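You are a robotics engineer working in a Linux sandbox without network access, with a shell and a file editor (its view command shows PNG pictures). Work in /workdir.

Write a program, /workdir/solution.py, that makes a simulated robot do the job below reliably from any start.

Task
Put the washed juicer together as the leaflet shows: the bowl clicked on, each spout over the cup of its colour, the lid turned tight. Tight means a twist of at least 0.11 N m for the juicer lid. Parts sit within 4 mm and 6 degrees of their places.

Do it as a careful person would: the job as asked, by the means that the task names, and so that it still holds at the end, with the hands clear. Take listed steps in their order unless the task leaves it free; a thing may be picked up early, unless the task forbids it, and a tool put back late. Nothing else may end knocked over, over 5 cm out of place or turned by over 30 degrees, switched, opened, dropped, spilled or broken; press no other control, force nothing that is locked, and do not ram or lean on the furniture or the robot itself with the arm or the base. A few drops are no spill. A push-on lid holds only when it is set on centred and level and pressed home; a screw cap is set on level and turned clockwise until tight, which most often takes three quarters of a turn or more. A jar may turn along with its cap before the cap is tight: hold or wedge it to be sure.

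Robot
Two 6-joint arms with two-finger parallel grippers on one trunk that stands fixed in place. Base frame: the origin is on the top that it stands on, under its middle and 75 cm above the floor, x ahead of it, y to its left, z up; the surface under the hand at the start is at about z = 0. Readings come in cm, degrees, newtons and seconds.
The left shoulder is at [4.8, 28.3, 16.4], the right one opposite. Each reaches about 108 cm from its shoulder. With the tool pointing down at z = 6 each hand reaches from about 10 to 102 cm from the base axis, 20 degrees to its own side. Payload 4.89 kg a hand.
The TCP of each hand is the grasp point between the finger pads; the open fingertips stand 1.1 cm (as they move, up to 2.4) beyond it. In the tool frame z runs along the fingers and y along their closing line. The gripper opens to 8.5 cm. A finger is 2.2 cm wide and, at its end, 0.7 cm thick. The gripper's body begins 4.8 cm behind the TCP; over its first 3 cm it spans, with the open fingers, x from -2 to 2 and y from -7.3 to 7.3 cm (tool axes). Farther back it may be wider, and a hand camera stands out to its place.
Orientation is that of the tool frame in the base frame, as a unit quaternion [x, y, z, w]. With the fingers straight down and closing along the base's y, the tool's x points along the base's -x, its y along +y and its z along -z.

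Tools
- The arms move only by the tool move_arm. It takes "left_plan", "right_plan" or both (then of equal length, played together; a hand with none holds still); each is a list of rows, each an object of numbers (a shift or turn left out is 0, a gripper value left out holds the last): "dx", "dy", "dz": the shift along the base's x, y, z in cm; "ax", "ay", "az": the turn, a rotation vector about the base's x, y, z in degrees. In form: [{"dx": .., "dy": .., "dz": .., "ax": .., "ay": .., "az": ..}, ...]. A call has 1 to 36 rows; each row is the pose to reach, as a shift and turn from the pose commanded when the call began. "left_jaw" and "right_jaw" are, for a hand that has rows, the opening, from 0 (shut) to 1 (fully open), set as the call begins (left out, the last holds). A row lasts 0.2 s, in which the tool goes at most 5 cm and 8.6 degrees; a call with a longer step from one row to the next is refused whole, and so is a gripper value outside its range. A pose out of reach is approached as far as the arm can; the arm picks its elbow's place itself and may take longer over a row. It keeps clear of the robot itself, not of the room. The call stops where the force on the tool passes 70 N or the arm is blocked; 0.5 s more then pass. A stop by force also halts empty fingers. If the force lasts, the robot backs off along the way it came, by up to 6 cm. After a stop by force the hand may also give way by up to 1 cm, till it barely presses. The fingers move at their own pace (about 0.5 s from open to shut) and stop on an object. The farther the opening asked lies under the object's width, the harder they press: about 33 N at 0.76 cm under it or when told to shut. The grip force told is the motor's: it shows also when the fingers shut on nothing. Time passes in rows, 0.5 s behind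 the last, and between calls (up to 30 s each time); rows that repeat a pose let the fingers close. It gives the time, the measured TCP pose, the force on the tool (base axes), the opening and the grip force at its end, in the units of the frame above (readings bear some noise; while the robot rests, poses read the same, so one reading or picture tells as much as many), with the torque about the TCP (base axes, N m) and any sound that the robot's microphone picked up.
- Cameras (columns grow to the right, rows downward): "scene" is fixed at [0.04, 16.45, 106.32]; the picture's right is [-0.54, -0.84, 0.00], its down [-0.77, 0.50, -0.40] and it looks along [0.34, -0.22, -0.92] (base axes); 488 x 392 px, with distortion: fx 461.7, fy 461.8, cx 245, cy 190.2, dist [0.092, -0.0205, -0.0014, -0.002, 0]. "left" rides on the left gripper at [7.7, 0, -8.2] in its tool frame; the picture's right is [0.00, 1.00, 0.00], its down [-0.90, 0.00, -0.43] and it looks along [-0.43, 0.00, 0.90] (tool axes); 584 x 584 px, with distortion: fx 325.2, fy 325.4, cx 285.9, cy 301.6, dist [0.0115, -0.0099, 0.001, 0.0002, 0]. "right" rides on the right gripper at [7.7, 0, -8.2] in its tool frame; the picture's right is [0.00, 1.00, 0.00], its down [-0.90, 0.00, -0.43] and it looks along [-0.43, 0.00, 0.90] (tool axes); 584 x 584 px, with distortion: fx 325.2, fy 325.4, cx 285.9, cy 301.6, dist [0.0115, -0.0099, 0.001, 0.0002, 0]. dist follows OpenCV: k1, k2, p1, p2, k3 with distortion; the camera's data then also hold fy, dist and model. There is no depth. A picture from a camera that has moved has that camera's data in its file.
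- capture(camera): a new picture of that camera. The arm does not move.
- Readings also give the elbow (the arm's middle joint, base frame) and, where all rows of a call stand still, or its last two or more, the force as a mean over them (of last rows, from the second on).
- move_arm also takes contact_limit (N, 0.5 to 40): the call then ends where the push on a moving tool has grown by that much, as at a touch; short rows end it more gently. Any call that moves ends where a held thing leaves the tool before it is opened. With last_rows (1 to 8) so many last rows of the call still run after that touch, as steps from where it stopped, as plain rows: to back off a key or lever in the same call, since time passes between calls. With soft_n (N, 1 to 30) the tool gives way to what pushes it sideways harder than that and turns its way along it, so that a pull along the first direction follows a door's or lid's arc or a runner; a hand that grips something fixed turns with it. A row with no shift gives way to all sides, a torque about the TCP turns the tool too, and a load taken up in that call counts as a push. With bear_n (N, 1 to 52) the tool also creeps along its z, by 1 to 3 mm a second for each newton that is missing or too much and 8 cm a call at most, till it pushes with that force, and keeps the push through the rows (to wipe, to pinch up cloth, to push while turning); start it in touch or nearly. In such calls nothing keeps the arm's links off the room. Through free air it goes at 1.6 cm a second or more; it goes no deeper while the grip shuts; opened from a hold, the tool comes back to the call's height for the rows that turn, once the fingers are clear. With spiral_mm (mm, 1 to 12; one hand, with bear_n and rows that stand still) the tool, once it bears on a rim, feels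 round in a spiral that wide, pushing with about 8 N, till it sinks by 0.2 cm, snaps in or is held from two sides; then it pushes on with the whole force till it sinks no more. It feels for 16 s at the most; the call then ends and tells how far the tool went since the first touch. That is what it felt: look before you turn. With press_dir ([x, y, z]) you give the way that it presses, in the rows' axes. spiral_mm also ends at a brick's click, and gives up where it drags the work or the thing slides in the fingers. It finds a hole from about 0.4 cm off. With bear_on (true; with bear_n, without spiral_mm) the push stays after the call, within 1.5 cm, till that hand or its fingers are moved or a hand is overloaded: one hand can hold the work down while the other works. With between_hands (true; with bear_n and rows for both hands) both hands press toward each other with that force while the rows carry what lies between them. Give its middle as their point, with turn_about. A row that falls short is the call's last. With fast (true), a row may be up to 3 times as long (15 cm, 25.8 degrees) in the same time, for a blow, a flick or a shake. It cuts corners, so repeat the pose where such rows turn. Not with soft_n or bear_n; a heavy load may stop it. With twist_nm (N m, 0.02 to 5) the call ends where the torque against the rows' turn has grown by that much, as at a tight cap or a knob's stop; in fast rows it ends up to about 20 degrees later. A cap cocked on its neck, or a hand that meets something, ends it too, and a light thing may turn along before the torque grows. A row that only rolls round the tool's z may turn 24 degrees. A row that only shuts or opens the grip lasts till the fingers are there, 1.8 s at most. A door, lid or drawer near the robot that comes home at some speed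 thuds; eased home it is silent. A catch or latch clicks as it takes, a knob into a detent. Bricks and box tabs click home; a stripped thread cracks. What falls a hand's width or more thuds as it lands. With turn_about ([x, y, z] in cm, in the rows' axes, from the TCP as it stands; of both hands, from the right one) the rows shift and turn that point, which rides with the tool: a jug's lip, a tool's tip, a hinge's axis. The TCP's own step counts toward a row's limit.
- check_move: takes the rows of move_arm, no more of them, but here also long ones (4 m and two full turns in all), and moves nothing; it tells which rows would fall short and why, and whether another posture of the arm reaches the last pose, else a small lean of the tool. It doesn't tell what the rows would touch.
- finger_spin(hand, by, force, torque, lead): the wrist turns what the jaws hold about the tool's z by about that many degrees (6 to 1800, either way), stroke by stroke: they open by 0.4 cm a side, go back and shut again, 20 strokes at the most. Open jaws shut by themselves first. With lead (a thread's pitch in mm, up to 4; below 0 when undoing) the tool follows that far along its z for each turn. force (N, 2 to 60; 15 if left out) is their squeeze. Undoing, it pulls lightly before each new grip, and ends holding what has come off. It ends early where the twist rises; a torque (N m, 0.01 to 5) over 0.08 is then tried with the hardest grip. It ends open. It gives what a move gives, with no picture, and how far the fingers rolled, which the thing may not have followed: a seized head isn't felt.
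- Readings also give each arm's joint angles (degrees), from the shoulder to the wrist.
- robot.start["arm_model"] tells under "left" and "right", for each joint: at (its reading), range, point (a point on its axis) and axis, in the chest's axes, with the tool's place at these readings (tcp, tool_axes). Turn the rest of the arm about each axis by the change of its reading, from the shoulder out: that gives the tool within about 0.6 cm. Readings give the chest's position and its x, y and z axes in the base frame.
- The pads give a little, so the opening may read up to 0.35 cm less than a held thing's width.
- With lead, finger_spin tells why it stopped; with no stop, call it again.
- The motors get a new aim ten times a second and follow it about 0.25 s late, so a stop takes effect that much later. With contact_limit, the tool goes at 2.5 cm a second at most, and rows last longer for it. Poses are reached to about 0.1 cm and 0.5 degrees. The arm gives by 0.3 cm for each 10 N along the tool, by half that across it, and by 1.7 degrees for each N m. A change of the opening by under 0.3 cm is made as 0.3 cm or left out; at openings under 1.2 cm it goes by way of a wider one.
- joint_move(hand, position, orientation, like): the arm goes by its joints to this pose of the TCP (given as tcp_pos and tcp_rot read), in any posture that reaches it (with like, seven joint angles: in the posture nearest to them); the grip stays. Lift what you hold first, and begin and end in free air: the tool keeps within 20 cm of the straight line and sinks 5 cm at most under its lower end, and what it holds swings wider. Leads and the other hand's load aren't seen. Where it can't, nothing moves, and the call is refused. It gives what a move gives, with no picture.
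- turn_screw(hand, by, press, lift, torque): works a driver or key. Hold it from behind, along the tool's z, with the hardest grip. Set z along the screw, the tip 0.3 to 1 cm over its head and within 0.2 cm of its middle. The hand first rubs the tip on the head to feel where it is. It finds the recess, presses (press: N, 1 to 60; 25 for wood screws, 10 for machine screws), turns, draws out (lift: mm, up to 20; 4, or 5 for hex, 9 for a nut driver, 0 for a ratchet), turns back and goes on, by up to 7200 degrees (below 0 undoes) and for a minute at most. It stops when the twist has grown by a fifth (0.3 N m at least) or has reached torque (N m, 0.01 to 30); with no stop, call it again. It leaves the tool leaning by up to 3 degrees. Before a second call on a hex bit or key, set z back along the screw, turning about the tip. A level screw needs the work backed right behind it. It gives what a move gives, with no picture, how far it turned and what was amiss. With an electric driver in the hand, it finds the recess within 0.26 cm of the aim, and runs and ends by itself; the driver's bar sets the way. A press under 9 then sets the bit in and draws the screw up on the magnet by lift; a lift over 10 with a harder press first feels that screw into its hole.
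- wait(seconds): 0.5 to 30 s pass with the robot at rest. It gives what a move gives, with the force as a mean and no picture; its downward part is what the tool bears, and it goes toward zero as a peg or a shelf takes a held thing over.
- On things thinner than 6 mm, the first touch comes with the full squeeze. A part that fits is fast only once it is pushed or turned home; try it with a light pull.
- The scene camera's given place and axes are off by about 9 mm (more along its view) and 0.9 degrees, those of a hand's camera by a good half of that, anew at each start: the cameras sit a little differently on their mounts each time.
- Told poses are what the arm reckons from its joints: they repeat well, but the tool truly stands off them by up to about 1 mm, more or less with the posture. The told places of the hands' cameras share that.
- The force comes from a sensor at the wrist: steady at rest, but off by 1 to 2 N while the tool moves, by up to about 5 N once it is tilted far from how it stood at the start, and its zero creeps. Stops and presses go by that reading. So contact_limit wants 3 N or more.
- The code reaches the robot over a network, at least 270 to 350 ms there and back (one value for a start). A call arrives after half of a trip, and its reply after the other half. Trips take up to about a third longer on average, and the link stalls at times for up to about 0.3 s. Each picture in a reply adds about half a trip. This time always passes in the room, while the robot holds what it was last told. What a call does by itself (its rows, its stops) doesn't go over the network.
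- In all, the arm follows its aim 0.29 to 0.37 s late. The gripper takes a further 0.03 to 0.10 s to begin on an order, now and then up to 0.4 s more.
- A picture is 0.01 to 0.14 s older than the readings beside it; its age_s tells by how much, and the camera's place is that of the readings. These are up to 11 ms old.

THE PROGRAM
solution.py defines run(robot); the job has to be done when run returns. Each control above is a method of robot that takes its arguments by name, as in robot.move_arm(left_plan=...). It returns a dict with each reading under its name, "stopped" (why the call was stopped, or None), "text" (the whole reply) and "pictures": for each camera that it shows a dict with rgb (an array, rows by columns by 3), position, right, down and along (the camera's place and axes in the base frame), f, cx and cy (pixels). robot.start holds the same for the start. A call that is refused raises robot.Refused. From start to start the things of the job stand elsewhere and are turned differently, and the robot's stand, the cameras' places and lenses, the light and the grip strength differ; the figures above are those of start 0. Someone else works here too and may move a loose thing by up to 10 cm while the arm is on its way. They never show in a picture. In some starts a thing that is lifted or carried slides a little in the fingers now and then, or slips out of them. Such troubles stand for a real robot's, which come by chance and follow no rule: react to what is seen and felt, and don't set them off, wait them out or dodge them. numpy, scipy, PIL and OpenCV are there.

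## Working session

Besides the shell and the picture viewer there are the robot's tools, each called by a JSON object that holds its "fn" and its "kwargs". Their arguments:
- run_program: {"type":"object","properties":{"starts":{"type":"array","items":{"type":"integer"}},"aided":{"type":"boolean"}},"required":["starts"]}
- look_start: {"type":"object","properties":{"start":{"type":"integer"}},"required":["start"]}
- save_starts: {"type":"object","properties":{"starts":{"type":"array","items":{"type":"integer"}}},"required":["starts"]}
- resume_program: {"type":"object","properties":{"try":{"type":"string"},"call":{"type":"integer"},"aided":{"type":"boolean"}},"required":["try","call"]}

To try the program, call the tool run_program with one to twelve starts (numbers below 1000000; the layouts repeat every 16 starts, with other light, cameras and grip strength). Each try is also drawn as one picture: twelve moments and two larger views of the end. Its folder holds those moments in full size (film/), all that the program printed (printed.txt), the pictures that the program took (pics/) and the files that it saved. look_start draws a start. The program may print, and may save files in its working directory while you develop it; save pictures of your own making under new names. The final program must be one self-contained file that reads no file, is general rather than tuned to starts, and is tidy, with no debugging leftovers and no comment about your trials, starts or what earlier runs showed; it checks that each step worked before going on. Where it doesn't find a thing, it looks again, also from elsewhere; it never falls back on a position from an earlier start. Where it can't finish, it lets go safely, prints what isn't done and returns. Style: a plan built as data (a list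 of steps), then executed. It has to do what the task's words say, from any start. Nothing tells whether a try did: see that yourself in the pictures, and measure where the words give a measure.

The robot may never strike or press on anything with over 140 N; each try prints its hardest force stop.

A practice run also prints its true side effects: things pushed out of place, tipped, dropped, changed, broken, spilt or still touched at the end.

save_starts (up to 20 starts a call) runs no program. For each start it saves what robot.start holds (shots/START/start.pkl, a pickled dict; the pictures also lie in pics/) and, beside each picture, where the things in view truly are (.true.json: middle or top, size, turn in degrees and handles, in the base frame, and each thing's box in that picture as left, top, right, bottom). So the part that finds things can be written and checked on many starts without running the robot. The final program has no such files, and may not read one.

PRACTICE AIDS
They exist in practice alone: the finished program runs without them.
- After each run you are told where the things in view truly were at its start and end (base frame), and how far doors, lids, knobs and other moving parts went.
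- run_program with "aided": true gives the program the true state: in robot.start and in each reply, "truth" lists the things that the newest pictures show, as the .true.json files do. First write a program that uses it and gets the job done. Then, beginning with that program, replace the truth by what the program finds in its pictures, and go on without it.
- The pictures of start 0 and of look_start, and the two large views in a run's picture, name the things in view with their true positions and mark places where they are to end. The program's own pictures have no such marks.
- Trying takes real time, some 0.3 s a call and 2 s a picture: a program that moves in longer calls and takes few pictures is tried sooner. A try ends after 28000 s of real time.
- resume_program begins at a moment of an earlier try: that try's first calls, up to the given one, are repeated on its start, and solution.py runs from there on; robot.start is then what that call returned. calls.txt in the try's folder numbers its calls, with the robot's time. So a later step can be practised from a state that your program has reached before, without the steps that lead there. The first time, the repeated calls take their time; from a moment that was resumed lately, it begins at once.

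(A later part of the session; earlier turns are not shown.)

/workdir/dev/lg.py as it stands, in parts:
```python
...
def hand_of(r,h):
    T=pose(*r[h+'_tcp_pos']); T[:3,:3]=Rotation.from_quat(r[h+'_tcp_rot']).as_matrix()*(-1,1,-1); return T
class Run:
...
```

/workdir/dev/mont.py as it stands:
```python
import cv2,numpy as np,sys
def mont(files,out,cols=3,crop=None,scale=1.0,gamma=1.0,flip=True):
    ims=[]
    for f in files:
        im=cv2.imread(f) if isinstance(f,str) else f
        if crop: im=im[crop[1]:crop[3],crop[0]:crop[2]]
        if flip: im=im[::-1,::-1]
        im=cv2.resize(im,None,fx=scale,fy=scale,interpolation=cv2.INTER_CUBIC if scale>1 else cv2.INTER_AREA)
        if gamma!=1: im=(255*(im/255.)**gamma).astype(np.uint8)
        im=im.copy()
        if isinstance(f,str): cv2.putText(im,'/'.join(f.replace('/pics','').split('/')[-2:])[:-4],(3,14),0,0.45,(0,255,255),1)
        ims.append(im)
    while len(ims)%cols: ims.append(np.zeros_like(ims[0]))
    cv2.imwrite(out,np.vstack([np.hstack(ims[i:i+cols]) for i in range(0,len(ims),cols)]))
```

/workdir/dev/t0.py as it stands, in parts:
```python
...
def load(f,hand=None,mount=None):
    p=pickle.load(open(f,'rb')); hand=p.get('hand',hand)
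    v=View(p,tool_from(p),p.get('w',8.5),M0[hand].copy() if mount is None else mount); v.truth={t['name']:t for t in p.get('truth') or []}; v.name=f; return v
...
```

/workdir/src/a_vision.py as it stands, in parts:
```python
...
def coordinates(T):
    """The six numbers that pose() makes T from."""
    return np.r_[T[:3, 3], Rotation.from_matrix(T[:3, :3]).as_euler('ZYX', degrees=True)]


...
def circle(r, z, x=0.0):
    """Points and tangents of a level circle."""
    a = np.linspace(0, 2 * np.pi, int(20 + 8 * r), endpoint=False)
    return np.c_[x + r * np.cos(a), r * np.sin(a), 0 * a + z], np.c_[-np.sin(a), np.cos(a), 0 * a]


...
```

```bash
cd /workdir && cat src/c_job.py
```

```text
# ---------------------------------------------------------------- the parts


@dataclass(eq=False)
class Part:
    """A part of the juicer: its place in the frame of the base, and how it is gripped."""

    name: str
    shape: Shape
    z: float             # height of its foot at its place
    mouth: float         # height of the top of what it is lowered into or over
    width: float         # opening of the fingers when shut on it
    depth: float         # how far below its top the fingertips reach
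    opening: float       # opening of the fingers on the way to it
    wall: float = 0.0    # radius of the wall that is pinched; 0 if it is taken by both sides
    x: float = 0.0       # its place along the base
    on: object = None    # the part that centres it, unless the base does
    proud: float = 0.0   # how much higher it rests until it is pressed or turned home
    lean: int = 20       # how far the hand may lean on it
    plain: float = 0.44  # the score from which it counts as seen
    orange: bool = False
    keyed: bool = False

    def grip(self, yaw, lean, side):
        """The hand's pose on the part, in the part's frame."""
        tips = self.shape.height - self.depth + 0.66 * np.sin(np.radians(lean))
        return pose(yaw=yaw) @ pose(0, side * self.wall, tips, 0, lean) @ pose(z=fingertip(self.width))

    def bodies(self, T):
        return [(self.shape, T)] + [(SPOUT_ROOM, T @ pose(x)) for x in (-7.3, 7.3) if self.keyed]


PULP_CUP = Part('pulp cup', CUP, z=0.7, mouth=4.5, width=5.77, depth=2.2, opening=7.6, x=-RING_X, lean=30)
JUICE_CUP = Part('juice cup', CUP, z=0.7, mouth=4.5, width=5.77, depth=2.2, opening=7.6, x=RING_X, lean=30, orange=True)
JUICE_SIEVE = Part('sieve', SIEVE, z=5.8, mouth=6.7, width=5.89, depth=1.0, opening=7.6, x=RING_X, on=JUICE_CUP,
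                   plain=0.58)
JUICING_BOWL = Part('bowl', BOWL, z=8.0, mouth=11.0, width=0.47, depth=2.6, opening=2.6, wall=5.37, proud=0.1,
                    keyed=True)
BASKET = Part('strainer basket', STRAINER, z=9.4, mouth=15.5, width=0.45, depth=0.9, opening=2.2, wall=4.72,
              on=JUICING_BOWL)
JUICER_AUGER = Part('auger', AUGER, z=9.4, mouth=16.7, width=1.8, depth=1.8, opening=3.8, lean=30, orange=True)
JUICER_LID = Part('lid', LID, z=14.7, mouth=16.8, width=4.5, depth=1.35, opening=6.6, on=JUICING_BOWL, proud=0.35)
JUICER_HOPPER = Part('hopper', HOPPER, z=20.9, mouth=22.2, width=0.3, depth=0.85, opening=1.5, wall=4.39, on=JUICER_LID)
JUICER_PUSHER = Part('pusher', PUSHER, z=17.45, mouth=24.2, width=2.5, depth=2.0, opening=4.3, on=JUICER_LID, lean=30)
PARTS = [PULP_CUP, JUICE_CUP, JUICE_SIEVE, JUICING_BOWL, BASKET, JUICER_AUGER, JUICER_LID, JUICER_HOPPER, JUICER_PUSHER]


def sightings(views, part, others):
    """(score, pose) of each place where these views show the part standing on the table."""
    guesses = []
    for view in views:
        for T in sweep(view, part.shape, pose(*view.camera()[:2, 3] + (9, 0), 0.4), (27, 27)):
            if all(apart(T, other) > 1 for other in guesses):
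                guesses.append(T)
    rim = np.vstack([circle(0.95 * r, z)[0] for r, z in part.shape.section if r and z == part.shape.height])
    for T in guesses:
        T, found = fit(views, part.shape, settle(views, part.shape, [T], (0.6, 0.6, 0.4)), (X, Y, Z), others)
        scores, shares = np.array([likeness(view, part.shape, T, others) for view in views]).T
        score = (found + scores @ shares / max(shares.sum(), 1.5)) / 2
        orange = np.median(views[shares.argmax()].warmth(moved(T, rim))) > 0.2
        if score > part.plain and orange == part.orange and -0.4 < T[2, 3] < 1:
            yield score, T


def overlap(body, other):
    return apart(body[1], other[1]) < 0.8 * (body[0].radius + other[0].radius)


# ---------------------------------------------------------------- the job


class Job:
    """What is known of the table, and the steps that change it."""

    def __init__(self, robot):
        readings = dict(robot.start)
        self.arms = {side: Arm(robot, side, readings) for side in ('left', 'right')}
        self.base = {}      # arm: the pose of the juicer's base as that arm reckons it
        self.loose = {}     # part: its pose on the table
        self.scores = {}    # part: how plainly it was seen there
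        self.fitted = {}    # part: its pose in the frame of the base
        self.load = None    # (arm, hand pose where it was taken, opening) while a part is held

    # ---- what stands where

    def juicer(self, arm):
        """The (shape, pose) bodies of the juicer as far as it is built."""
        base = self.base[arm]
        bodies = [(BASE, base)] + [(PLATE, base @ pose(x)) for x in (-RING_X, RING_X)]
        return bodies + [body for part, T in self.fitted.items() for body in part.bodies(base @ T)]

    def bodies(self, arm, but=None):
        return self.juicer(arm) + [body for part, T in self.loose.items() if part is not but for body in part.bodies(T)]

    def place(self, arm, part):
        """Where the part comes to rest when it is set down."""
        x, y = self.fitted[part.on][:2, 3] if part.on else (part.x, 0)
        return self.base[arm] @ pose(x, y, part.z + part.proud)

    def top(self):
        poses = {**self.loose, **self.fitted}
        return max([BASE.height] + [T[2, 3] + part.shape.height for part, T in poses.items()])

    # ---- getting about

    def make_room(self, arm):
        for other in self.arms.values():
            if other is not arm and apart(other.pose, other.park) > 2:
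                self.travel(other, other.park)

    def travel(self, arm, goal, jaw=None, hang=3.0):
        """Takes the hand up, across and down to the goal. hang is how far its load reaches below the TCP."""
        if goal is not arm.park:
            self.make_room(arm)
        height = self.top() + 2.5 + hang
        up, over = (shifted(T, z=max(height - T[2, 3], 0)) for T in (arm.pose, goal))
        stopped = arm.go(up, over, goal, jaw=jaw)
        if stopped:
            raise Trouble(f'the {arm.side} hand was stopped on its way')

    def look_from(self, arm, goal):
        self.travel(arm, goal)
        return arm.look()

    # ---- finding things

    def learn_base(self, side):
        """Finds the juicer's base, and with it how this hand's camera truly sits."""
        arm = self.arms[side]
        for x, y in ((35, 4 + 5 * arm.sign), (45, 4), (32, 22), (32, -14)):
            guess = find_base(self.look_from(arm, pose(x, y, 33)))
            if guess is not None:
                ring = ((0, 32, 3, -12), (-75, 26, 3, 0), (0, 18, 4, 0), (75, 26, 3, 0), (0, 32, 3, 12))
                views = [self.look_from(arm, pose(*guess[:2, 3], z, yaw * arm.sign) @ pose(ahead, aside * arm.sign))
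                         for yaw, z, ahead, aside in ring]
                base = calibrate(views, guess)
                if base is not None:
                    note('base', side, coordinates(base), arm.mount)
                    self.base[arm] = base
                    return
        raise Trouble('the base was not found')

    def survey(self, side, spots=((33, 12), (31, 25), (35, 38), (32, 44))):
        """Looks over one side of the table from these spots (ahead, aside) and notes the parts that stand there."""
        arm = self.arms[side]
        views = [self.look_from(arm, pose(x, y * arm.sign, 33)) for x, y in spots]
        taken = self.juicer(arm)
        hits = [(self.scores[part], T, part) for part, T in self.loose.items()]
        hits += [(*hit, part) for part in PARTS if part not in self.fitted for hit in sightings(views, part, taken)]
        note('hits', [(part.name, round(float(score), 2), T[:3, 3].round(1).tolist()) for score, T, part in hits])
        known, self.loose = self.loose, {}
        for score, T, part in sorted(hits, key=lambda hit: -hit[0]):
            if part not in self.loose and not any(overlap((part.shape, T), body) for body in taken):
                if part.keyed and T is not known.get(part):
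                    T = spouts_aligned(views, T, range(0, 360, 2))
                self.loose[part], self.scores[part] = T, score
                taken.append((part.shape, T))

    def search(self, part):
        """Looks for a part, first around the hand that is out, then all over the table."""
        arm = min(self.arms.values(), key=lambda arm: -apart(arm.pose, arm.park))
        x, y = np.clip(arm.pose[0, 3] + 3, 31, 46), min(arm.pose[1, 3] * arm.sign, 38)
        rounds = [(arm.side, ((x, y - 7), (x + 5, y), (x, y + 7)))]
        for spots in (((33, 12), (31, 25), (35, 38), (32, 44)), ((28, 4), (42, 8), (44, 24), (40, 46))):
            rounds += [(side, spots) for side in self.arms]
        for side, spots in rounds:
            self.survey(side, spots)
            if part in self.loose:
                return
        raise Trouble(f'the {part.name} was not found')

    def confirm(self, arm, part):
        """Looks at a loose part from close by. Returns how far it stands from where it was thought to be."""
        view, others, before = arm.look(), self.bodies(arm, but=part), self.loose.pop(part)
        T = fit([view], part.shape, settle([view], part.shape, [before], (1.6, 1.6, 0.2), others), (X, Y, Z), others)[0]
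        score = likeness(view, part.shape, T, others)[0]
        note('confirm', part.name, score, coordinates(T), T[:2, 3] - before[:2, 3])
        if score < 0.4:
            raise Trouble(f'the {part.name} is not where it was')
        self.loose[part] = T
        return T[:3, 3] - before[:3, 3]

    # ---- choosing a grip

    def awkwardness(self, arm, part, at, grip):
        """What speaks against this grip on the part at this pose; infinite where it is ruled out."""
        hand = at @ grip
        points = moved(hand, hand_points(part.opening))
        room = min(shape.room(moved(inverse(T), points)) for shape, T in self.bodies(arm, but=part) if apart(T, at) > 2)
        if room < 0.2 or abs(yaw_of(hand)) > 120 or part.keyed and abs(grip[1, 3]) < 0.55 * part.wall:
            return np.inf
        cramped = max(25 - np.linalg.norm(moved(hand, np.array([0, 0, 24.2]))[:2] - arm.column), 0)
        return (0.4 * cramped + 3 * max(1.5 - room, 0) + abs(yaw_of(hand)) / 60 + tilt_of(grip) / 10
                + 0.15 * apart(hand, self.base[arm]))

    def in_reach(self, arm, part, hand):
        """Whether the arm can come down to this pose with some room to spare."""
        self.make_room(arm)
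        inward = arm.column - hand[:2, 3]
        high = shifted(hand, z=self.top() + 4 + part.shape.height - hand[2, 3])
        return arm.reaches([high, shifted(hand, z=4), hand, shifted(hand, *0.7 * inward / np.linalg.norm(inward))],
                           part.opening)

    def choose_grip(self, part):
        """The best arm and grip for the part, and by how much it is to be turned about its axis at its place."""
        options, reached = [], {}
        yaws = np.arange(0, 360, 15)
        for arm in self.arms.values():
            ends = self.loose[part], self.place(arm, part)
            if arm.sign * ends[0][1, 3] < -8:
                continue
            for lean, side in product(range(0, part.lean + 1, 10), (-1, 1) if part.wall else (0,)):
                costs = [[self.awkwardness(arm, part, at, part.grip(yaw, lean, side)) for yaw in yaws] for at in ends]
                options += [(costs[0][i] + costs[1][j], arm, lean, side, yaws[i], yaws[j])
                            for i, j in product(range(len(yaws)), repeat=2) if i == j or not part.keyed]
        for cost, arm, lean, side, *pair in sorted(options, key=lambda option: option[0]):
            if cost == np.inf or len(reached) > 80:
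                break
            for end, (at, yaw) in enumerate(zip((self.loose[part], self.place(arm, part)), pair)):
                key = arm, lean, side, end, yaw
                if key not in reached:
                    reached[key] = self.in_reach(arm, part, at @ part.grip(yaw, lean, side))
                if not reached[key]:
                    break
            else:
                note('grip', part.name, arm.side, cost, lean, side, [int(p) for p in pair], len(reached))
                return arm, part.grip(pair[0], lean, side), pair[1] - pair[0]
        raise Trouble(f'the {part.name} is out of reach')

    # ---- carrying

    def take(self, arm, part, grip):
        """Picks the part up. Returns its pose in the hand."""
        above = part.depth + 2
        self.travel(arm, shifted(self.loose[part] @ grip, z=above), jaw=part.opening)
        self.confirm(arm, part)
        hand = self.loose[part] @ grip
        arm.go(shifted(hand, z=above))
        if arm.go(shifted(hand, z=above - 1.5), hand, step=0.4, contact_limit=5):
            raise Trouble(f'the fingers met something on the way down to the {part.name}')
        if np.linalg.norm(self.confirm(arm, part)) > 0.35:
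            raise Trouble(f'the {part.name} has shifted')
        self.load = arm, hand, part.opening
        arm.set_jaw(0)
        del self.loose[part]
        note('shut', arm.width)
        if abs(arm.width - part.width) > 0.4:
            raise Trouble(f'the fingers missed the {part.name}')
        if arm.go(shifted(hand, z=4), step=0.5, contact_limit=15):
            raise Trouble(f'the {part.name} did not come up')
        return self.in_hand(arm, part, arm.look(), inverse(grip))

    def in_hand(self, arm, part, view, held):
        """The part's pose in the hand as the view shows it; held is what it was before."""
        pivot = pose(z=part.depth / 2 - fingertip(part.width))
        rivals = [T @ inverse(pivot) @ held
                  for T in turned(pivot, leans=range(-15, 16, 3), rolls=(-6, -3, 0, 3, 6) if part.wall else (0,))]
        free = (X, Y, Z, TILT_X, TILT_Y) if part.wall else (X, Z, TILT_Y)
        view = view.within(arm.pose)
        held, score = reconsider(view, part.shape, held, rivals, (0.6, 0, 1.2), free)
        if score < 0.35:
            raise Trouble(f'the {part.name} is not in the hand')
        return spouts_aligned([view], held, range(-10, 11, 2)) if part.keyed else held

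    def set_down(self, arm, part, held, turn):
        """Lowers the held part onto its place and lets go of it there."""
        for _ in range(3):
            place = self.place(arm, part) @ pose(yaw=turn)
            hover = shifted(place, z=part.mouth + 1.2 - place[2, 3])
            hang = (hover @ inverse(held))[2, 3] - hover[2, 3]
            if apart(arm.pose @ held, place) > 2:
                self.travel(arm, hover @ inverse(held), hang=hang)
            else:
                arm.go(hover @ inverse(held), step=1)
            view = arm.look()
            held = self.in_hand(arm, part, view, held)
            note('assembly', np.array(likeness(view, Assembly(self.juicer(arm)), np.eye(4), [(part.shape, arm.pose @ held)])))
            hand = place @ inverse(held)
            arm.go(hover @ inverse(held))
            stopped = (arm.go(hover @ inverse(held), shifted(hand, z=0.7), step=0.25, contact_limit=4)
                       or arm.go(shifted(hand, z=-0.5), step=0.12, contact_limit=4))
            gap = arm.pose[2, 3] - hand[2, 3]
            note('lowered', part.name, bool(stopped), gap, arm.pose[:2, 3] - hand[:2, 3])
            note('bottom', bool(arm.look()))
            if stopped and gap < 0.3:
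                arm.set_jaw(part.opening)
                self.load = None
                return
        raise Trouble(f'the {part.name} does not go onto its place')

    def let_go(self):
        """Puts a held part back where it was taken, and frees the fingers."""
        if self.load:
            (arm, hand, opening), self.load = self.load, None
            if arm.width > 0.05:
                if apart(arm.pose, hand) > 1:
                    self.travel(arm, shifted(hand, z=3), hang=10)
                arm.go(hand, step=0.2, contact_limit=4)
            arm.set_jaw(opening)

    def check(self, arm, part, z):
        """Makes sure that the part sits level at its place with its foot at z; if not, it counts as loose."""
        self.fitted.pop(part, None)
        expected, others = self.place(arm, part), self.juicer(arm)
        expected[2, 3], yaw = z, yaw_of(arm.pose)
        height = max(self.top(), z + part.shape.height) + 5.5
        arm.go(shifted(arm.pose, z=height - arm.pose[2, 3]), pose(*expected[:2, 3] + 4 * heading(yaw), height, yaw))
        view = arm.look()
        expected = fit([view], part.shape, expected, others=others)[0]
        rivals = turned(expected, leans=(-8, 0, 8), rolls=(-8, 0, 8))
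        T, score = reconsider(view, part.shape, expected, rivals, (1.2, 1.2, 1.2), (X, Y, Z, TILT_X, TILT_Y), others)
        if part.keyed:
            T = spouts_aligned([view], T, range(-20, 21, 2))
        own = inverse(self.base[arm]) @ T
        note('check', part.name, score, coordinates(own))
        if score < 0.35:
            raise Trouble(f'the {part.name} is not seen at its place')
        if np.linalg.norm(own[:3, 3] - (part.x, 0, z)) > 0.35 or tilt_of(own) > 4 or abs(yaw_of(own)) > 4 and part.keyed:
            self.loose[part], self.scores[part] = T, score
            raise Trouble(f'the {part.name} sits askew')
        self.fitted[part] = own

    # ---- the steps

    def put(self, part):
        """Fetches the part and sets it on its place."""
        if part not in self.loose:
            self.search(part)
        arm, grip, turn = self.choose_grip(part)
        held = self.take(arm, part, grip)
        self.set_down(arm, part, held, turn)
        self.check(arm, part, part.z + part.proud)

    def nearest_arm(self):
        return min(self.arms.values(), key=lambda arm: apart(arm.pose, self.base[arm]))

    def click(self, part):
        """Presses the bowl home by its floor, a fingertip on either side of the drive shaft."""
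        if part not in self.fitted:
            self.put(part)
        arm = self.nearest_arm()
        T = self.base[arm] @ self.fitted[part]
        floor = pose(*T[:2, 3], T[2, 3] + 1.4 + fingertip(2.2), yaw_of(arm.pose))
        self.travel(arm, shifted(floor, z=7), jaw=2.2)
        if arm.go(shifted(floor, z=1), step=0.5, contact_limit=5):
            raise Trouble('the fingers met something in the bowl')
        clicked = any('heard' in arm.play([arm.pose] * 8, bear_n=force) for force in (22, 32, 42))
        self.check(arm, part, part.z)
        if not clicked:
            self.loose[part] = self.base[arm] @ self.fitted.pop(part)
            raise Trouble('the bowl did not click')

    def tighten(self, part):
        """Turns the lid clockwise, stroke by stroke, until it is tight."""
        if part not in self.fitted:
            self.put(part)
        arm = self.nearest_arm()
        T = self.base[arm] @ self.fitted[part]
        for _ in range(4):
            hand = pose(*T[:3, 3]) @ part.grip(115, 0, 0)
            self.travel(arm, shifted(hand, z=2.5), jaw=part.opening)
            if arm.go(hand, step=0.4, contact_limit=5):
                raise Trouble('the fingers met something on the way down to the lid')
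            idle = arm.reading('torque')[2]
            arm.set_jaw(0)
            tight = abs(arm.width - part.width) < 0.4 and self.stroke(arm, idle)
            arm.set_jaw(part.opening)
            if tight:
                return self.check(arm, part, part.z)
        raise Trouble('the lid did not get tight')

    @staticmethod
    def stroke(arm, idle):
        """Turns the gripped lid as far as the wrist goes. Returns whether it became tight."""
        def turn(step, count, **options):
            return arm.play([nudged(arm.pose, [0, 0, 0, 0, 0, -step * (i + 1)]) for i in range(count)], **options)

        snug, firm = False, 0
        while yaw_of(arm.pose) > -110:
            if not snug:
                snug = bool(turn(6, min(10, int(yaw_of(arm.pose) + 117) // 6), bear_n=6, twist_nm=0.06)['stopped'])
                continue
            turn(1, 4, bear_n=12)
            twist = arm.reading('torque')[2] - idle
            note('twist', twist)
            firm = firm + 1 if twist > 0.15 else 0
            if twist > 0.3 or firm == 6:
                return True
        return False

    def clear_hands(self):
        for arm in self.arms.values():
            self.travel(arm, arm.park)


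PLAN = [
    ('find the base with the left hand', Job.learn_base, 'left'),
    ('look over the left side', Job.survey, 'left'),
    ('find the base with the right hand', Job.learn_base, 'right'),
    ('look over the right side', Job.survey, 'right'),
    ('stand the pulp cup in the grey ring', Job.put, PULP_CUP),
    ('stand the juice cup in the orange ring', Job.put, JUICE_CUP),
    ('hang the sieve in the juice cup', Job.put, JUICE_SIEVE),
    ('set the bowl on the base, each spout over its cup', Job.put, JUICING_BOWL),
    ('click the bowl on', Job.click, JUICING_BOWL),
    ('set the strainer basket in the bowl', Job.put, BASKET),
    ('set the auger on the shaft', Job.put, JUICER_AUGER),
    ('set the lid on the bowl', Job.put, JUICER_LID),
    ('turn the lid tight', Job.tighten, JUICER_LID),
    ('set the hopper on the lid', Job.put, JUICER_HOPPER),
    ('set the pusher in the chute', Job.put, JUICER_PUSHER),
    ('take the hands clear', Job.clear_hands),
]
ATTEMPTS = 5


def attempt(robot, action, *arguments):
    """Runs an action. Returns whether it went well."""
    try:
        action(*arguments)
    except (Trouble, robot.Refused) as trouble:
        print(f'Trouble: {trouble}.')
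        return False
    return True


def run(robot):
    job = Job(robot)
    for index, (_, action, *arguments) in enumerate(PLAN):
        for _ in range(ATTEMPTS):
            if attempt(robot, action, job, *arguments):
                break
            attempt(robot, job.let_go)
        else:
            attempt(robot, job.clear_hands)
            print('Not done: ' + '; '.join(step[0] for step in PLAN[index:-1]) + '.')
            return
    print('The juicer is put together.')
```

```bash
cd /workdir/runs && ls; grep -n -i -e 'leant' -e 'blocked' 01[01]_*/trace.txt | cut -c1-330; grep -l -i leant */* 2>/dev/null | head -20; ls 011_start5
```

```text
002_start1
003_start0
004_start0
005_start0
006_start0
007_start0
008_start0
009_start10
009_start22
009_start5
009_start8
010_start12
010_start15
010_start3
010_start5
010_start6
010_start8
011_start12
011_start15
011_start3
011_start5
011_start6
011_start8
010_start15/trace.txt:272:210 t=370.4 r p=[25.85, -3.78, 25.48] yaw=-0.9 F=[-0.9, -0.4, -0.6] T=[0.02, -0.13, 0.02] w=0.47 {} the right upper arm leant on something, up to 7 N
011_start15/trace.txt:195:140 t=258.8 r p=[25.83, 5.44, 25.6] yaw=-1.3 F=[-0.5, 0.1, -0.5] T=[-0.01, -0.07, 0.02] w=0.47 {} the right upper arm leant on something, up to 7 N
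011_start5/trace.txt:364:250 t=456.2 l p=[29.22, 43.3, 10.15] yaw=75.4 F=[-1.0, 0.1, 0.2] T=[0.0, -0.13, 0.0] w=1.48 {'left_jaw': 0.18} the left upper arm leant on something, up to 87 N | hardest press of base, trunk or arm so far: 83 N | stops so far: 1 | stopped in row 17 (left hand): the arm was blocked (upper arm on somethin
011_start5/trace.txt:374:258 t=463.7 l p=[29.1, 43.19, 7.98] yaw=74.9 F=[0.0, 0.7, 0.1] T=[-0.1, 0.0, 0.01] w=1.48 {'left_jaw': 0.18} the left upper arm leant on something, up to 72 N | hardest press of base, trunk or arm so far: 83 N | stops so far: 1
011_start5/trace.txt:377:260 t=465.4 l p=[29.18, 43.15, 8.08] yaw=74.9 F=[-0.2, 0.6, -0.2] T=[-0.09, -0.02, 0.01] w=1.48 {} the left upper arm leant on something, up to 22 N | hardest press of base, trunk or arm so far: 83 N | stops so far: 1
011_start5/trace.txt:378:261 t=467.5 l p=[29.16, 43.29, 6.51] yaw=75.5 F=[-0.5, 0.3, -0.2] T=[-0.03, -0.07, -0.04] w=1.48 {'contact_limit': 5} the left upper arm leant on something, up to 80 N | hardest press of base, trunk or arm so far: 83 N | stops so far: 2 | stopped in row 7 (left hand): the arm was blocked (upper arm on so
011_start5/trace.txt:390:271 t=476.2 l p=[25.25, 39.96, 8.05] yaw=-0.0 F=[-0.6, 0.0, 0.1] T=[0.0, -0.09, -0.01] w=1.48 {'left_jaw': 0.18} the left upper arm leant on something, up to 67 N | hardest press of base, trunk or arm so far: 83 N | stops so far: 2
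010_start15/log.pkl
010_start15/trace.txt
011_start15/log.pkl
011_start15/trace.txt
011_start5/log.pkl
011_start5/trace.txt
calls.txt
film
film.png
log.pkl
pics
printed.txt
solution.py
trace.txt
```

```bash
cd /workdir/dev && cat > t13.py <<'E'
from lg import *
r=Run('011_start5')
for i,(n,kw,x) in enumerate(r.log):
    if n=='move_arm' and 'left_plan' in kw and x['left_tcp_pos'][1]>35:
        print(i,x['left_tcp_pos'],np.round(coordinates(hand_of(x,'left'))[3:]),'elb',x['left_elbow'],x['left_joint angles'],'LEANT' if 'leant' in x['text'] else '')
print(r.log[0][2]['arm_model']['left'])
E
python3 t13.py
```

```text
18 [35.05, 38.02, 33.07] [-0.  0. -0.] elb [-15.21, 33.81, 52.29] [-19.3, -32.4, 0.0, 115.1, 82.6, 90.1, -19.6] 
20 [31.95, 43.92, 32.94] [ 0.  0. -0.] elb [-15.0, 26.32, 49.89] [-35.3, -38.0, 0.0, 117.3, 79.1, 90.0, -35.1] 
140 [45.29, 40.59, 33.0] [0. 0. 0.] elb [-5.4, 37.61, 57.12] [-17.9, -16.7, 0.0, 106.6, 89.9, 90.0, -17.6] 
166 [31.94, 44.05, 35.98] [-0. -0.  0.] elb [-14.6, 26.6, 50.2] [-35.2, -37.2, 0.0, 112.6, 75.7, 90.2, -35.3] 
208 [31.91, 43.95, 35.93] [-0. -0. -0.] elb [-14.5, 26.4, 50.2] [-35.6, -37.3, 0.0, 112.6, 75.4, 89.8, -35.9] 
250 [29.22, 43.3, 10.15] [75.  1. -0.] elb [-14.79, 24.3, 49.0] [-38.9, -39.9, 0.0, 151.8, 111.2, 89.6, 36.5] LEANT
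258 [29.1, 43.19, 7.98] [75.  0.  0.] elb [-13.99, 25.41, 50.09] [-38.2, -37.6, 0.0, 154.7, 116.9, 90.1, 36.7] LEANT
260 [29.18, 43.15, 8.08] [75. -0.  0.] elb [-14.01, 25.5, 50.1] [-38.0, -37.6, 0.0, 154.6, 117.0, 90.1, 36.9] LEANT
261 [29.16, 43.29, 6.51] [75. -0.  0.] elb [-12.8, 26.21, 51.11] [-38.4, -35.3, 0.0, 156.7, 121.6, 90.1, 37.0] LEANT
271 [25.25, 39.96, 8.05] [-0. 10. -0.] elb [-16.11, 28.59, 50.1] [-29.7, -37.5, 0.0, 152.6, 106.1, 94.9, -29.3] LEANT
273 [25.28, 39.78, 8.2] [ 0. 10.  0.] elb [-16.7, 28.42, 49.7] [-29.5, -38.4, 0.0, 152.8, 106.1, 94.7, -29.0] 
274 [25.36, 39.73, 5.37] [-0. 10. -0.] elb [-14.1, 30.1, 51.92] [-29.0, -33.3, 0.0, 156.0, 113.8, 94.8, -29.0] 
276 [25.37, 39.74, 5.41] [-0. 10. -0.] elb [-14.1, 30.1, 51.92] [-28.9, -33.4, 0.0, 156.0, 113.8, 94.9, -28.9] 
277 [25.28, 39.72, 9.29] [ 0. 10. -0.] elb [-17.0, 28.29, 49.4] [-29.2, -39.1, 0.0, 151.2, 103.2, 94.8, -28.8] 
323 [32.01, 44.01, 35.96] [-0. -0. -0.] elb [-14.39, 26.52, 50.29] [-35.5, -37.1, 0.0, 112.5, 75.5, 89.8, -35.6] 
{'at': [-26.43, -30.29, 0.0, 116.93, 86.78, 89.98, -26.42], 'range': [[-170.0, 170.0], [-95.0, 112.0], [0.0, 0.0], [2.0, 164.0], [-66.0, 273.0], [-170.0, 170.0], [-175.0, 175.0]], 'point': [[6.0, 42.0, 0.0], [12.14, 29.64, 0.0], [12.14, 29.64, 0.0], [-12.88, 31.83, 36.7], [22.16, 49.25, 39.0], [27.81, 37.88, 39.0], [36.79, 42.34, 29.02]], 'axis': [[0.0, 0.0, -1.0], [-0.4451, 0.8955, 0.0], [0.0, 0.0, 0.0], [-0.4451, 0.8955, 0.0], [0.4451, -0.8955, 0.0], [0.8955, 0.4451, 0.0024], [-0.0023, -0.0008, 1.0]], 'slides': [False, False, False, False, False, False, False], 'tcp': [36.82, 42.35, 14.82], 'tool_axes': [[-1.0, -0.0001, -0.0023], [-0.0001, 1.0, 0.0008], [0.0023, 0.0008, -1.0]]}
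```

```bash
cd /workdir/dev && cat > t13.py <<'E'
from lg import *
for d in ('010_start15','011_start15'):
  r=Run(d)
  L=[i for i,(n,kw,x) in enumerate(r.log) if n=='move_arm']
  for k,i in enumerate(L):
    if 'leant' in r.log[i][2]['text']:
        for j in L[k-1:k+2]:
            x=r.log[j][2]
            print(d,j,x['right_tcp_pos'],np.round(coordinates(hand_of(x,'right'))[3:]),'elb',x['right_elbow'],x['right_joint angles'],'| left',x['left_elbow'],'LEANT' if 'leant' in x['text'] else '')
r=Run('011_start5'); print(r.log[250][2]['text'][:1500])
print(r.log[0][2]['pictures']['scene']['position'], Run('011_start15').log[0][2]['pictures']['scene']['position'])
E
python3 t13.py; ls ../runs/011_start5/film; cat ../runs/011_start5/printed.txt | head -30
```

```text
010_start15 208 [23.93, -31.8, 13.07] [120.   0.   0.] elb [-26.3, -35.21, 43.19] [-10.7, -50.9, 0.0, 149.6, 98.6, 90.1, -130.6] | left [-14.39, 26.6, 50.4] 
010_start15 210 [25.85, -3.78, 25.48] [-1.  0. -0.] elb [0.41, -46.49, 58.3] [44.5, -9.7, 0.0, 112.2, 102.1, 90.0, 45.4] | left [-14.39, 26.6, 50.4] LEANT
010_start15 212 [25.29, -3.9, 25.59] [ -1. -11.   1.] elb [-0.81, -48.9, 57.81] [49.6, -13.1, 0.0, 117.7, 112.5, 98.1, 49.9] | left [-14.39, 26.6, 50.4] 
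011_start15 138 [24.0, -31.74, 13.2] [-60.  -0.  -0.] elb [-26.11, -35.42, 43.39] [-10.4, -50.5, 0.0, 149.3, 98.5, 90.2, 49.5] | left [-14.41, 26.49, 50.29] 
011_start15 140 [25.83, 5.44, 25.6] [-1.  0.  0.] elb [6.41, -40.38, 58.9] [52.0, 2.0, 0.0, 101.4, 103.3, 89.5, 53.3] | left [-14.41, 26.49, 50.29] LEANT
011_start15 142 [26.3, 5.48, 25.74] [-1. 11. -1.] elb [8.11, -38.6, 58.69] [48.1, 5.4, 0.0, 96.1, 93.4, 82.4, 48.9] | left [-14.41, 26.49, 50.29] 
clock: 456.2
left_tcp_pos: [29.22, 43.3, 10.15]
left_tcp_rot: [-0.611, 0.791, -0.004, -0.005]
left_force: [-1.0, 0.1, 0.2]
left_torque: [0.0, -0.13, 0.0]
left_gripper_width: 1.48
left_grip_force: 0.1
left_joint angles: [-38.9, -39.9, 0.0, 151.8, 111.2, 89.6, 36.5]
left_elbow: [-14.79, 24.3, 49.0]
right_tcp_pos: [31.97, -44.01, 35.91]
right_tcp_rot: [0.004, 1.0, 0.002, 0.003]
right_force: [-0.3, 0.0, -0.5]
right_torque: [0.0, -0.02, -0.01]
right_gripper_width: 6.61
right_grip_force: 0.0
right_joint angles: [-35.6, -37.3, 0.0, 112.7, 75.7, 89.7, -35.3]
right_elbow: [-14.49, -26.41, 50.18]
left joints allow a turn about the tool's z of: [210.0, -130.0]
the left upper arm leant on something, up to 87 N
chest position: [0.0, -0.01, 16.38]
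chest axes: [[1.0, 0.0, 0.0004], [0.0, 1.0, 0.0007], [-0.0004, -0.0007, 1.0]]
hardest press of base, trunk or arm so far: 83 N
stops so far: 1
stopped in row 17 (left hand): the arm was blocked (upper arm on something outside); the commanded pose is now the measured one
[-12.11   1.8  108.08] [ -4.69 -12.49 107.06]
00_0s.png
01_30s.png
02_65s.png
03_93s.png
04_121s.png
05_155s.png
06_185s.png
07_234s.png
08_293s.png
09_369s.png
10_458s.png
11_550s.png
Trouble: the pulp cup has shifted.
Trouble: the bowl does not go onto its place.
Trouble: the left hand was stopped on its way.
Trouble: the fingers met something on the way down to the hopper.
The juicer is put together.
```

View /workdir/runs/011_start5/film.png

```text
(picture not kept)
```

```bash
cd /workdir/dev && python3 -c "
import cv2,numpy as np
a=[cv2.imread(f) for f in ('../runs/011_start5/film/00_0s.png','../runs/011_start5/film/10_458s.png','../runs/011_start15/film/00_0s.png','../start0/pics/000_scene.png')]
print([x.shape for x in a])
a=[cv2.resize(x,(640,514)) for x in a]
cv2.imwrite('../pics/a.png',np.vstack([np.hstack(a[:2]),np.hstack(a[2:])]))"; ls ../runs/011_start15/film
```

```text
[(400, 640, 3), (400, 640, 3), (400, 640, 3), (392, 488, 3)]
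00_0s.png
01_31s.png
02_64s.png
03_92s.png
04_119s.png
05_155s.png
06_185s.png
07_232s.png
08_289s.png
09_359s.png
10_445s.png
11_539s.png
```

View /workdir/pics/a.png

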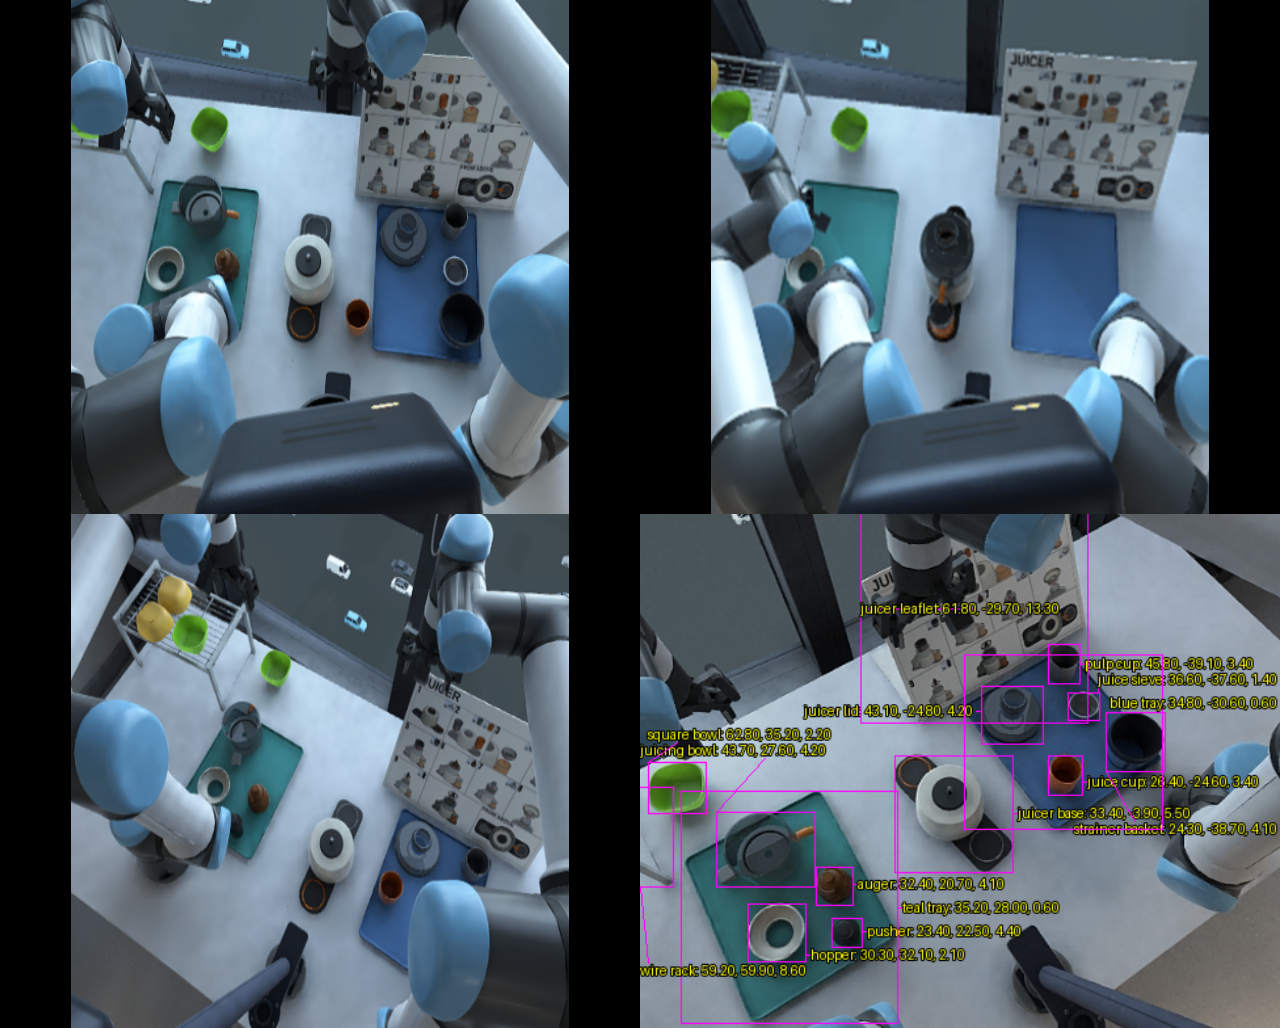

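```bash
cd /workdir/dev && ls ../shots | tr '\n' ' '; cat > t13.py <<'E'
from lg import *
ims=[]
for s in (0,5,15,2,7,9):
    st=pickle.load(open(f'/workdir/shots/{s}/start.pkl','rb')); p=st['pictures']['scene']
    R=np.array([p['right'],p['down'],p['along']]); c=np.array(p['position'])
    K=np.array([[p['f'],0,p['cx']],[0,p.get('fy',p['f']),p['cy']],[0,0,1]])
    im=cv2.resize((255*(p['rgb'][:,:,::-1]/255)**.6).astype(np.uint8),None,fx=1.3,fy=1.3,interpolation=cv2.INTER_CUBIC)
    P=np.array([(0,0,z) for z in range(0,91,10)],float)
    q=cv2.projectPoints((P-c)@R.T,np.zeros(3),np.zeros(3),K,np.array(p.get('dist',[0]*5),float))[0][:,0]*1.3
    for z,u in zip(range(0,91,10),q):
        if abs(u).max()<2000: cv2.circle(im,tuple(np.int32(u)),2,(0,0,255),-1); cv2.putText(im,str(z),tuple(np.int32(u)+(3,0)),0,.35,(0,255,255))
    print(s,c,st['left_joint angles'][:2],st['right_joint angles'][:2])
    ims.append(cv2.resize(im,(634,510)))
cv2.imwrite('../pics/a.png',np.vstack([np.hstack(ims[:3]),np.hstack(ims[3:])]))
E
python3 t13.py
```

```text
0 1 10 11 12 13 14 15 2 3 4 5 6 7 8 9 0 [  0.04  16.45 106.32] [5.0, -4.6] [24.1, 1.8]
5 [-12.11   1.8  108.08] [-26.4, -30.3] [34.5, 13.9]
15 [ -4.69 -12.49 107.06] [-17.5, -7.4] [22.1, 13.3]
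2 [ -3.63 -84.88  50.73] [-25.5, 6.8] [23.1, 14.5]
7 [-11.67  15.04 146.21] [-26.2, -11.3] [23.2, 15.1]
9 [  3.55  -5.82 112.03] [-17.6, -3.3] [25.8, 18.0]
```

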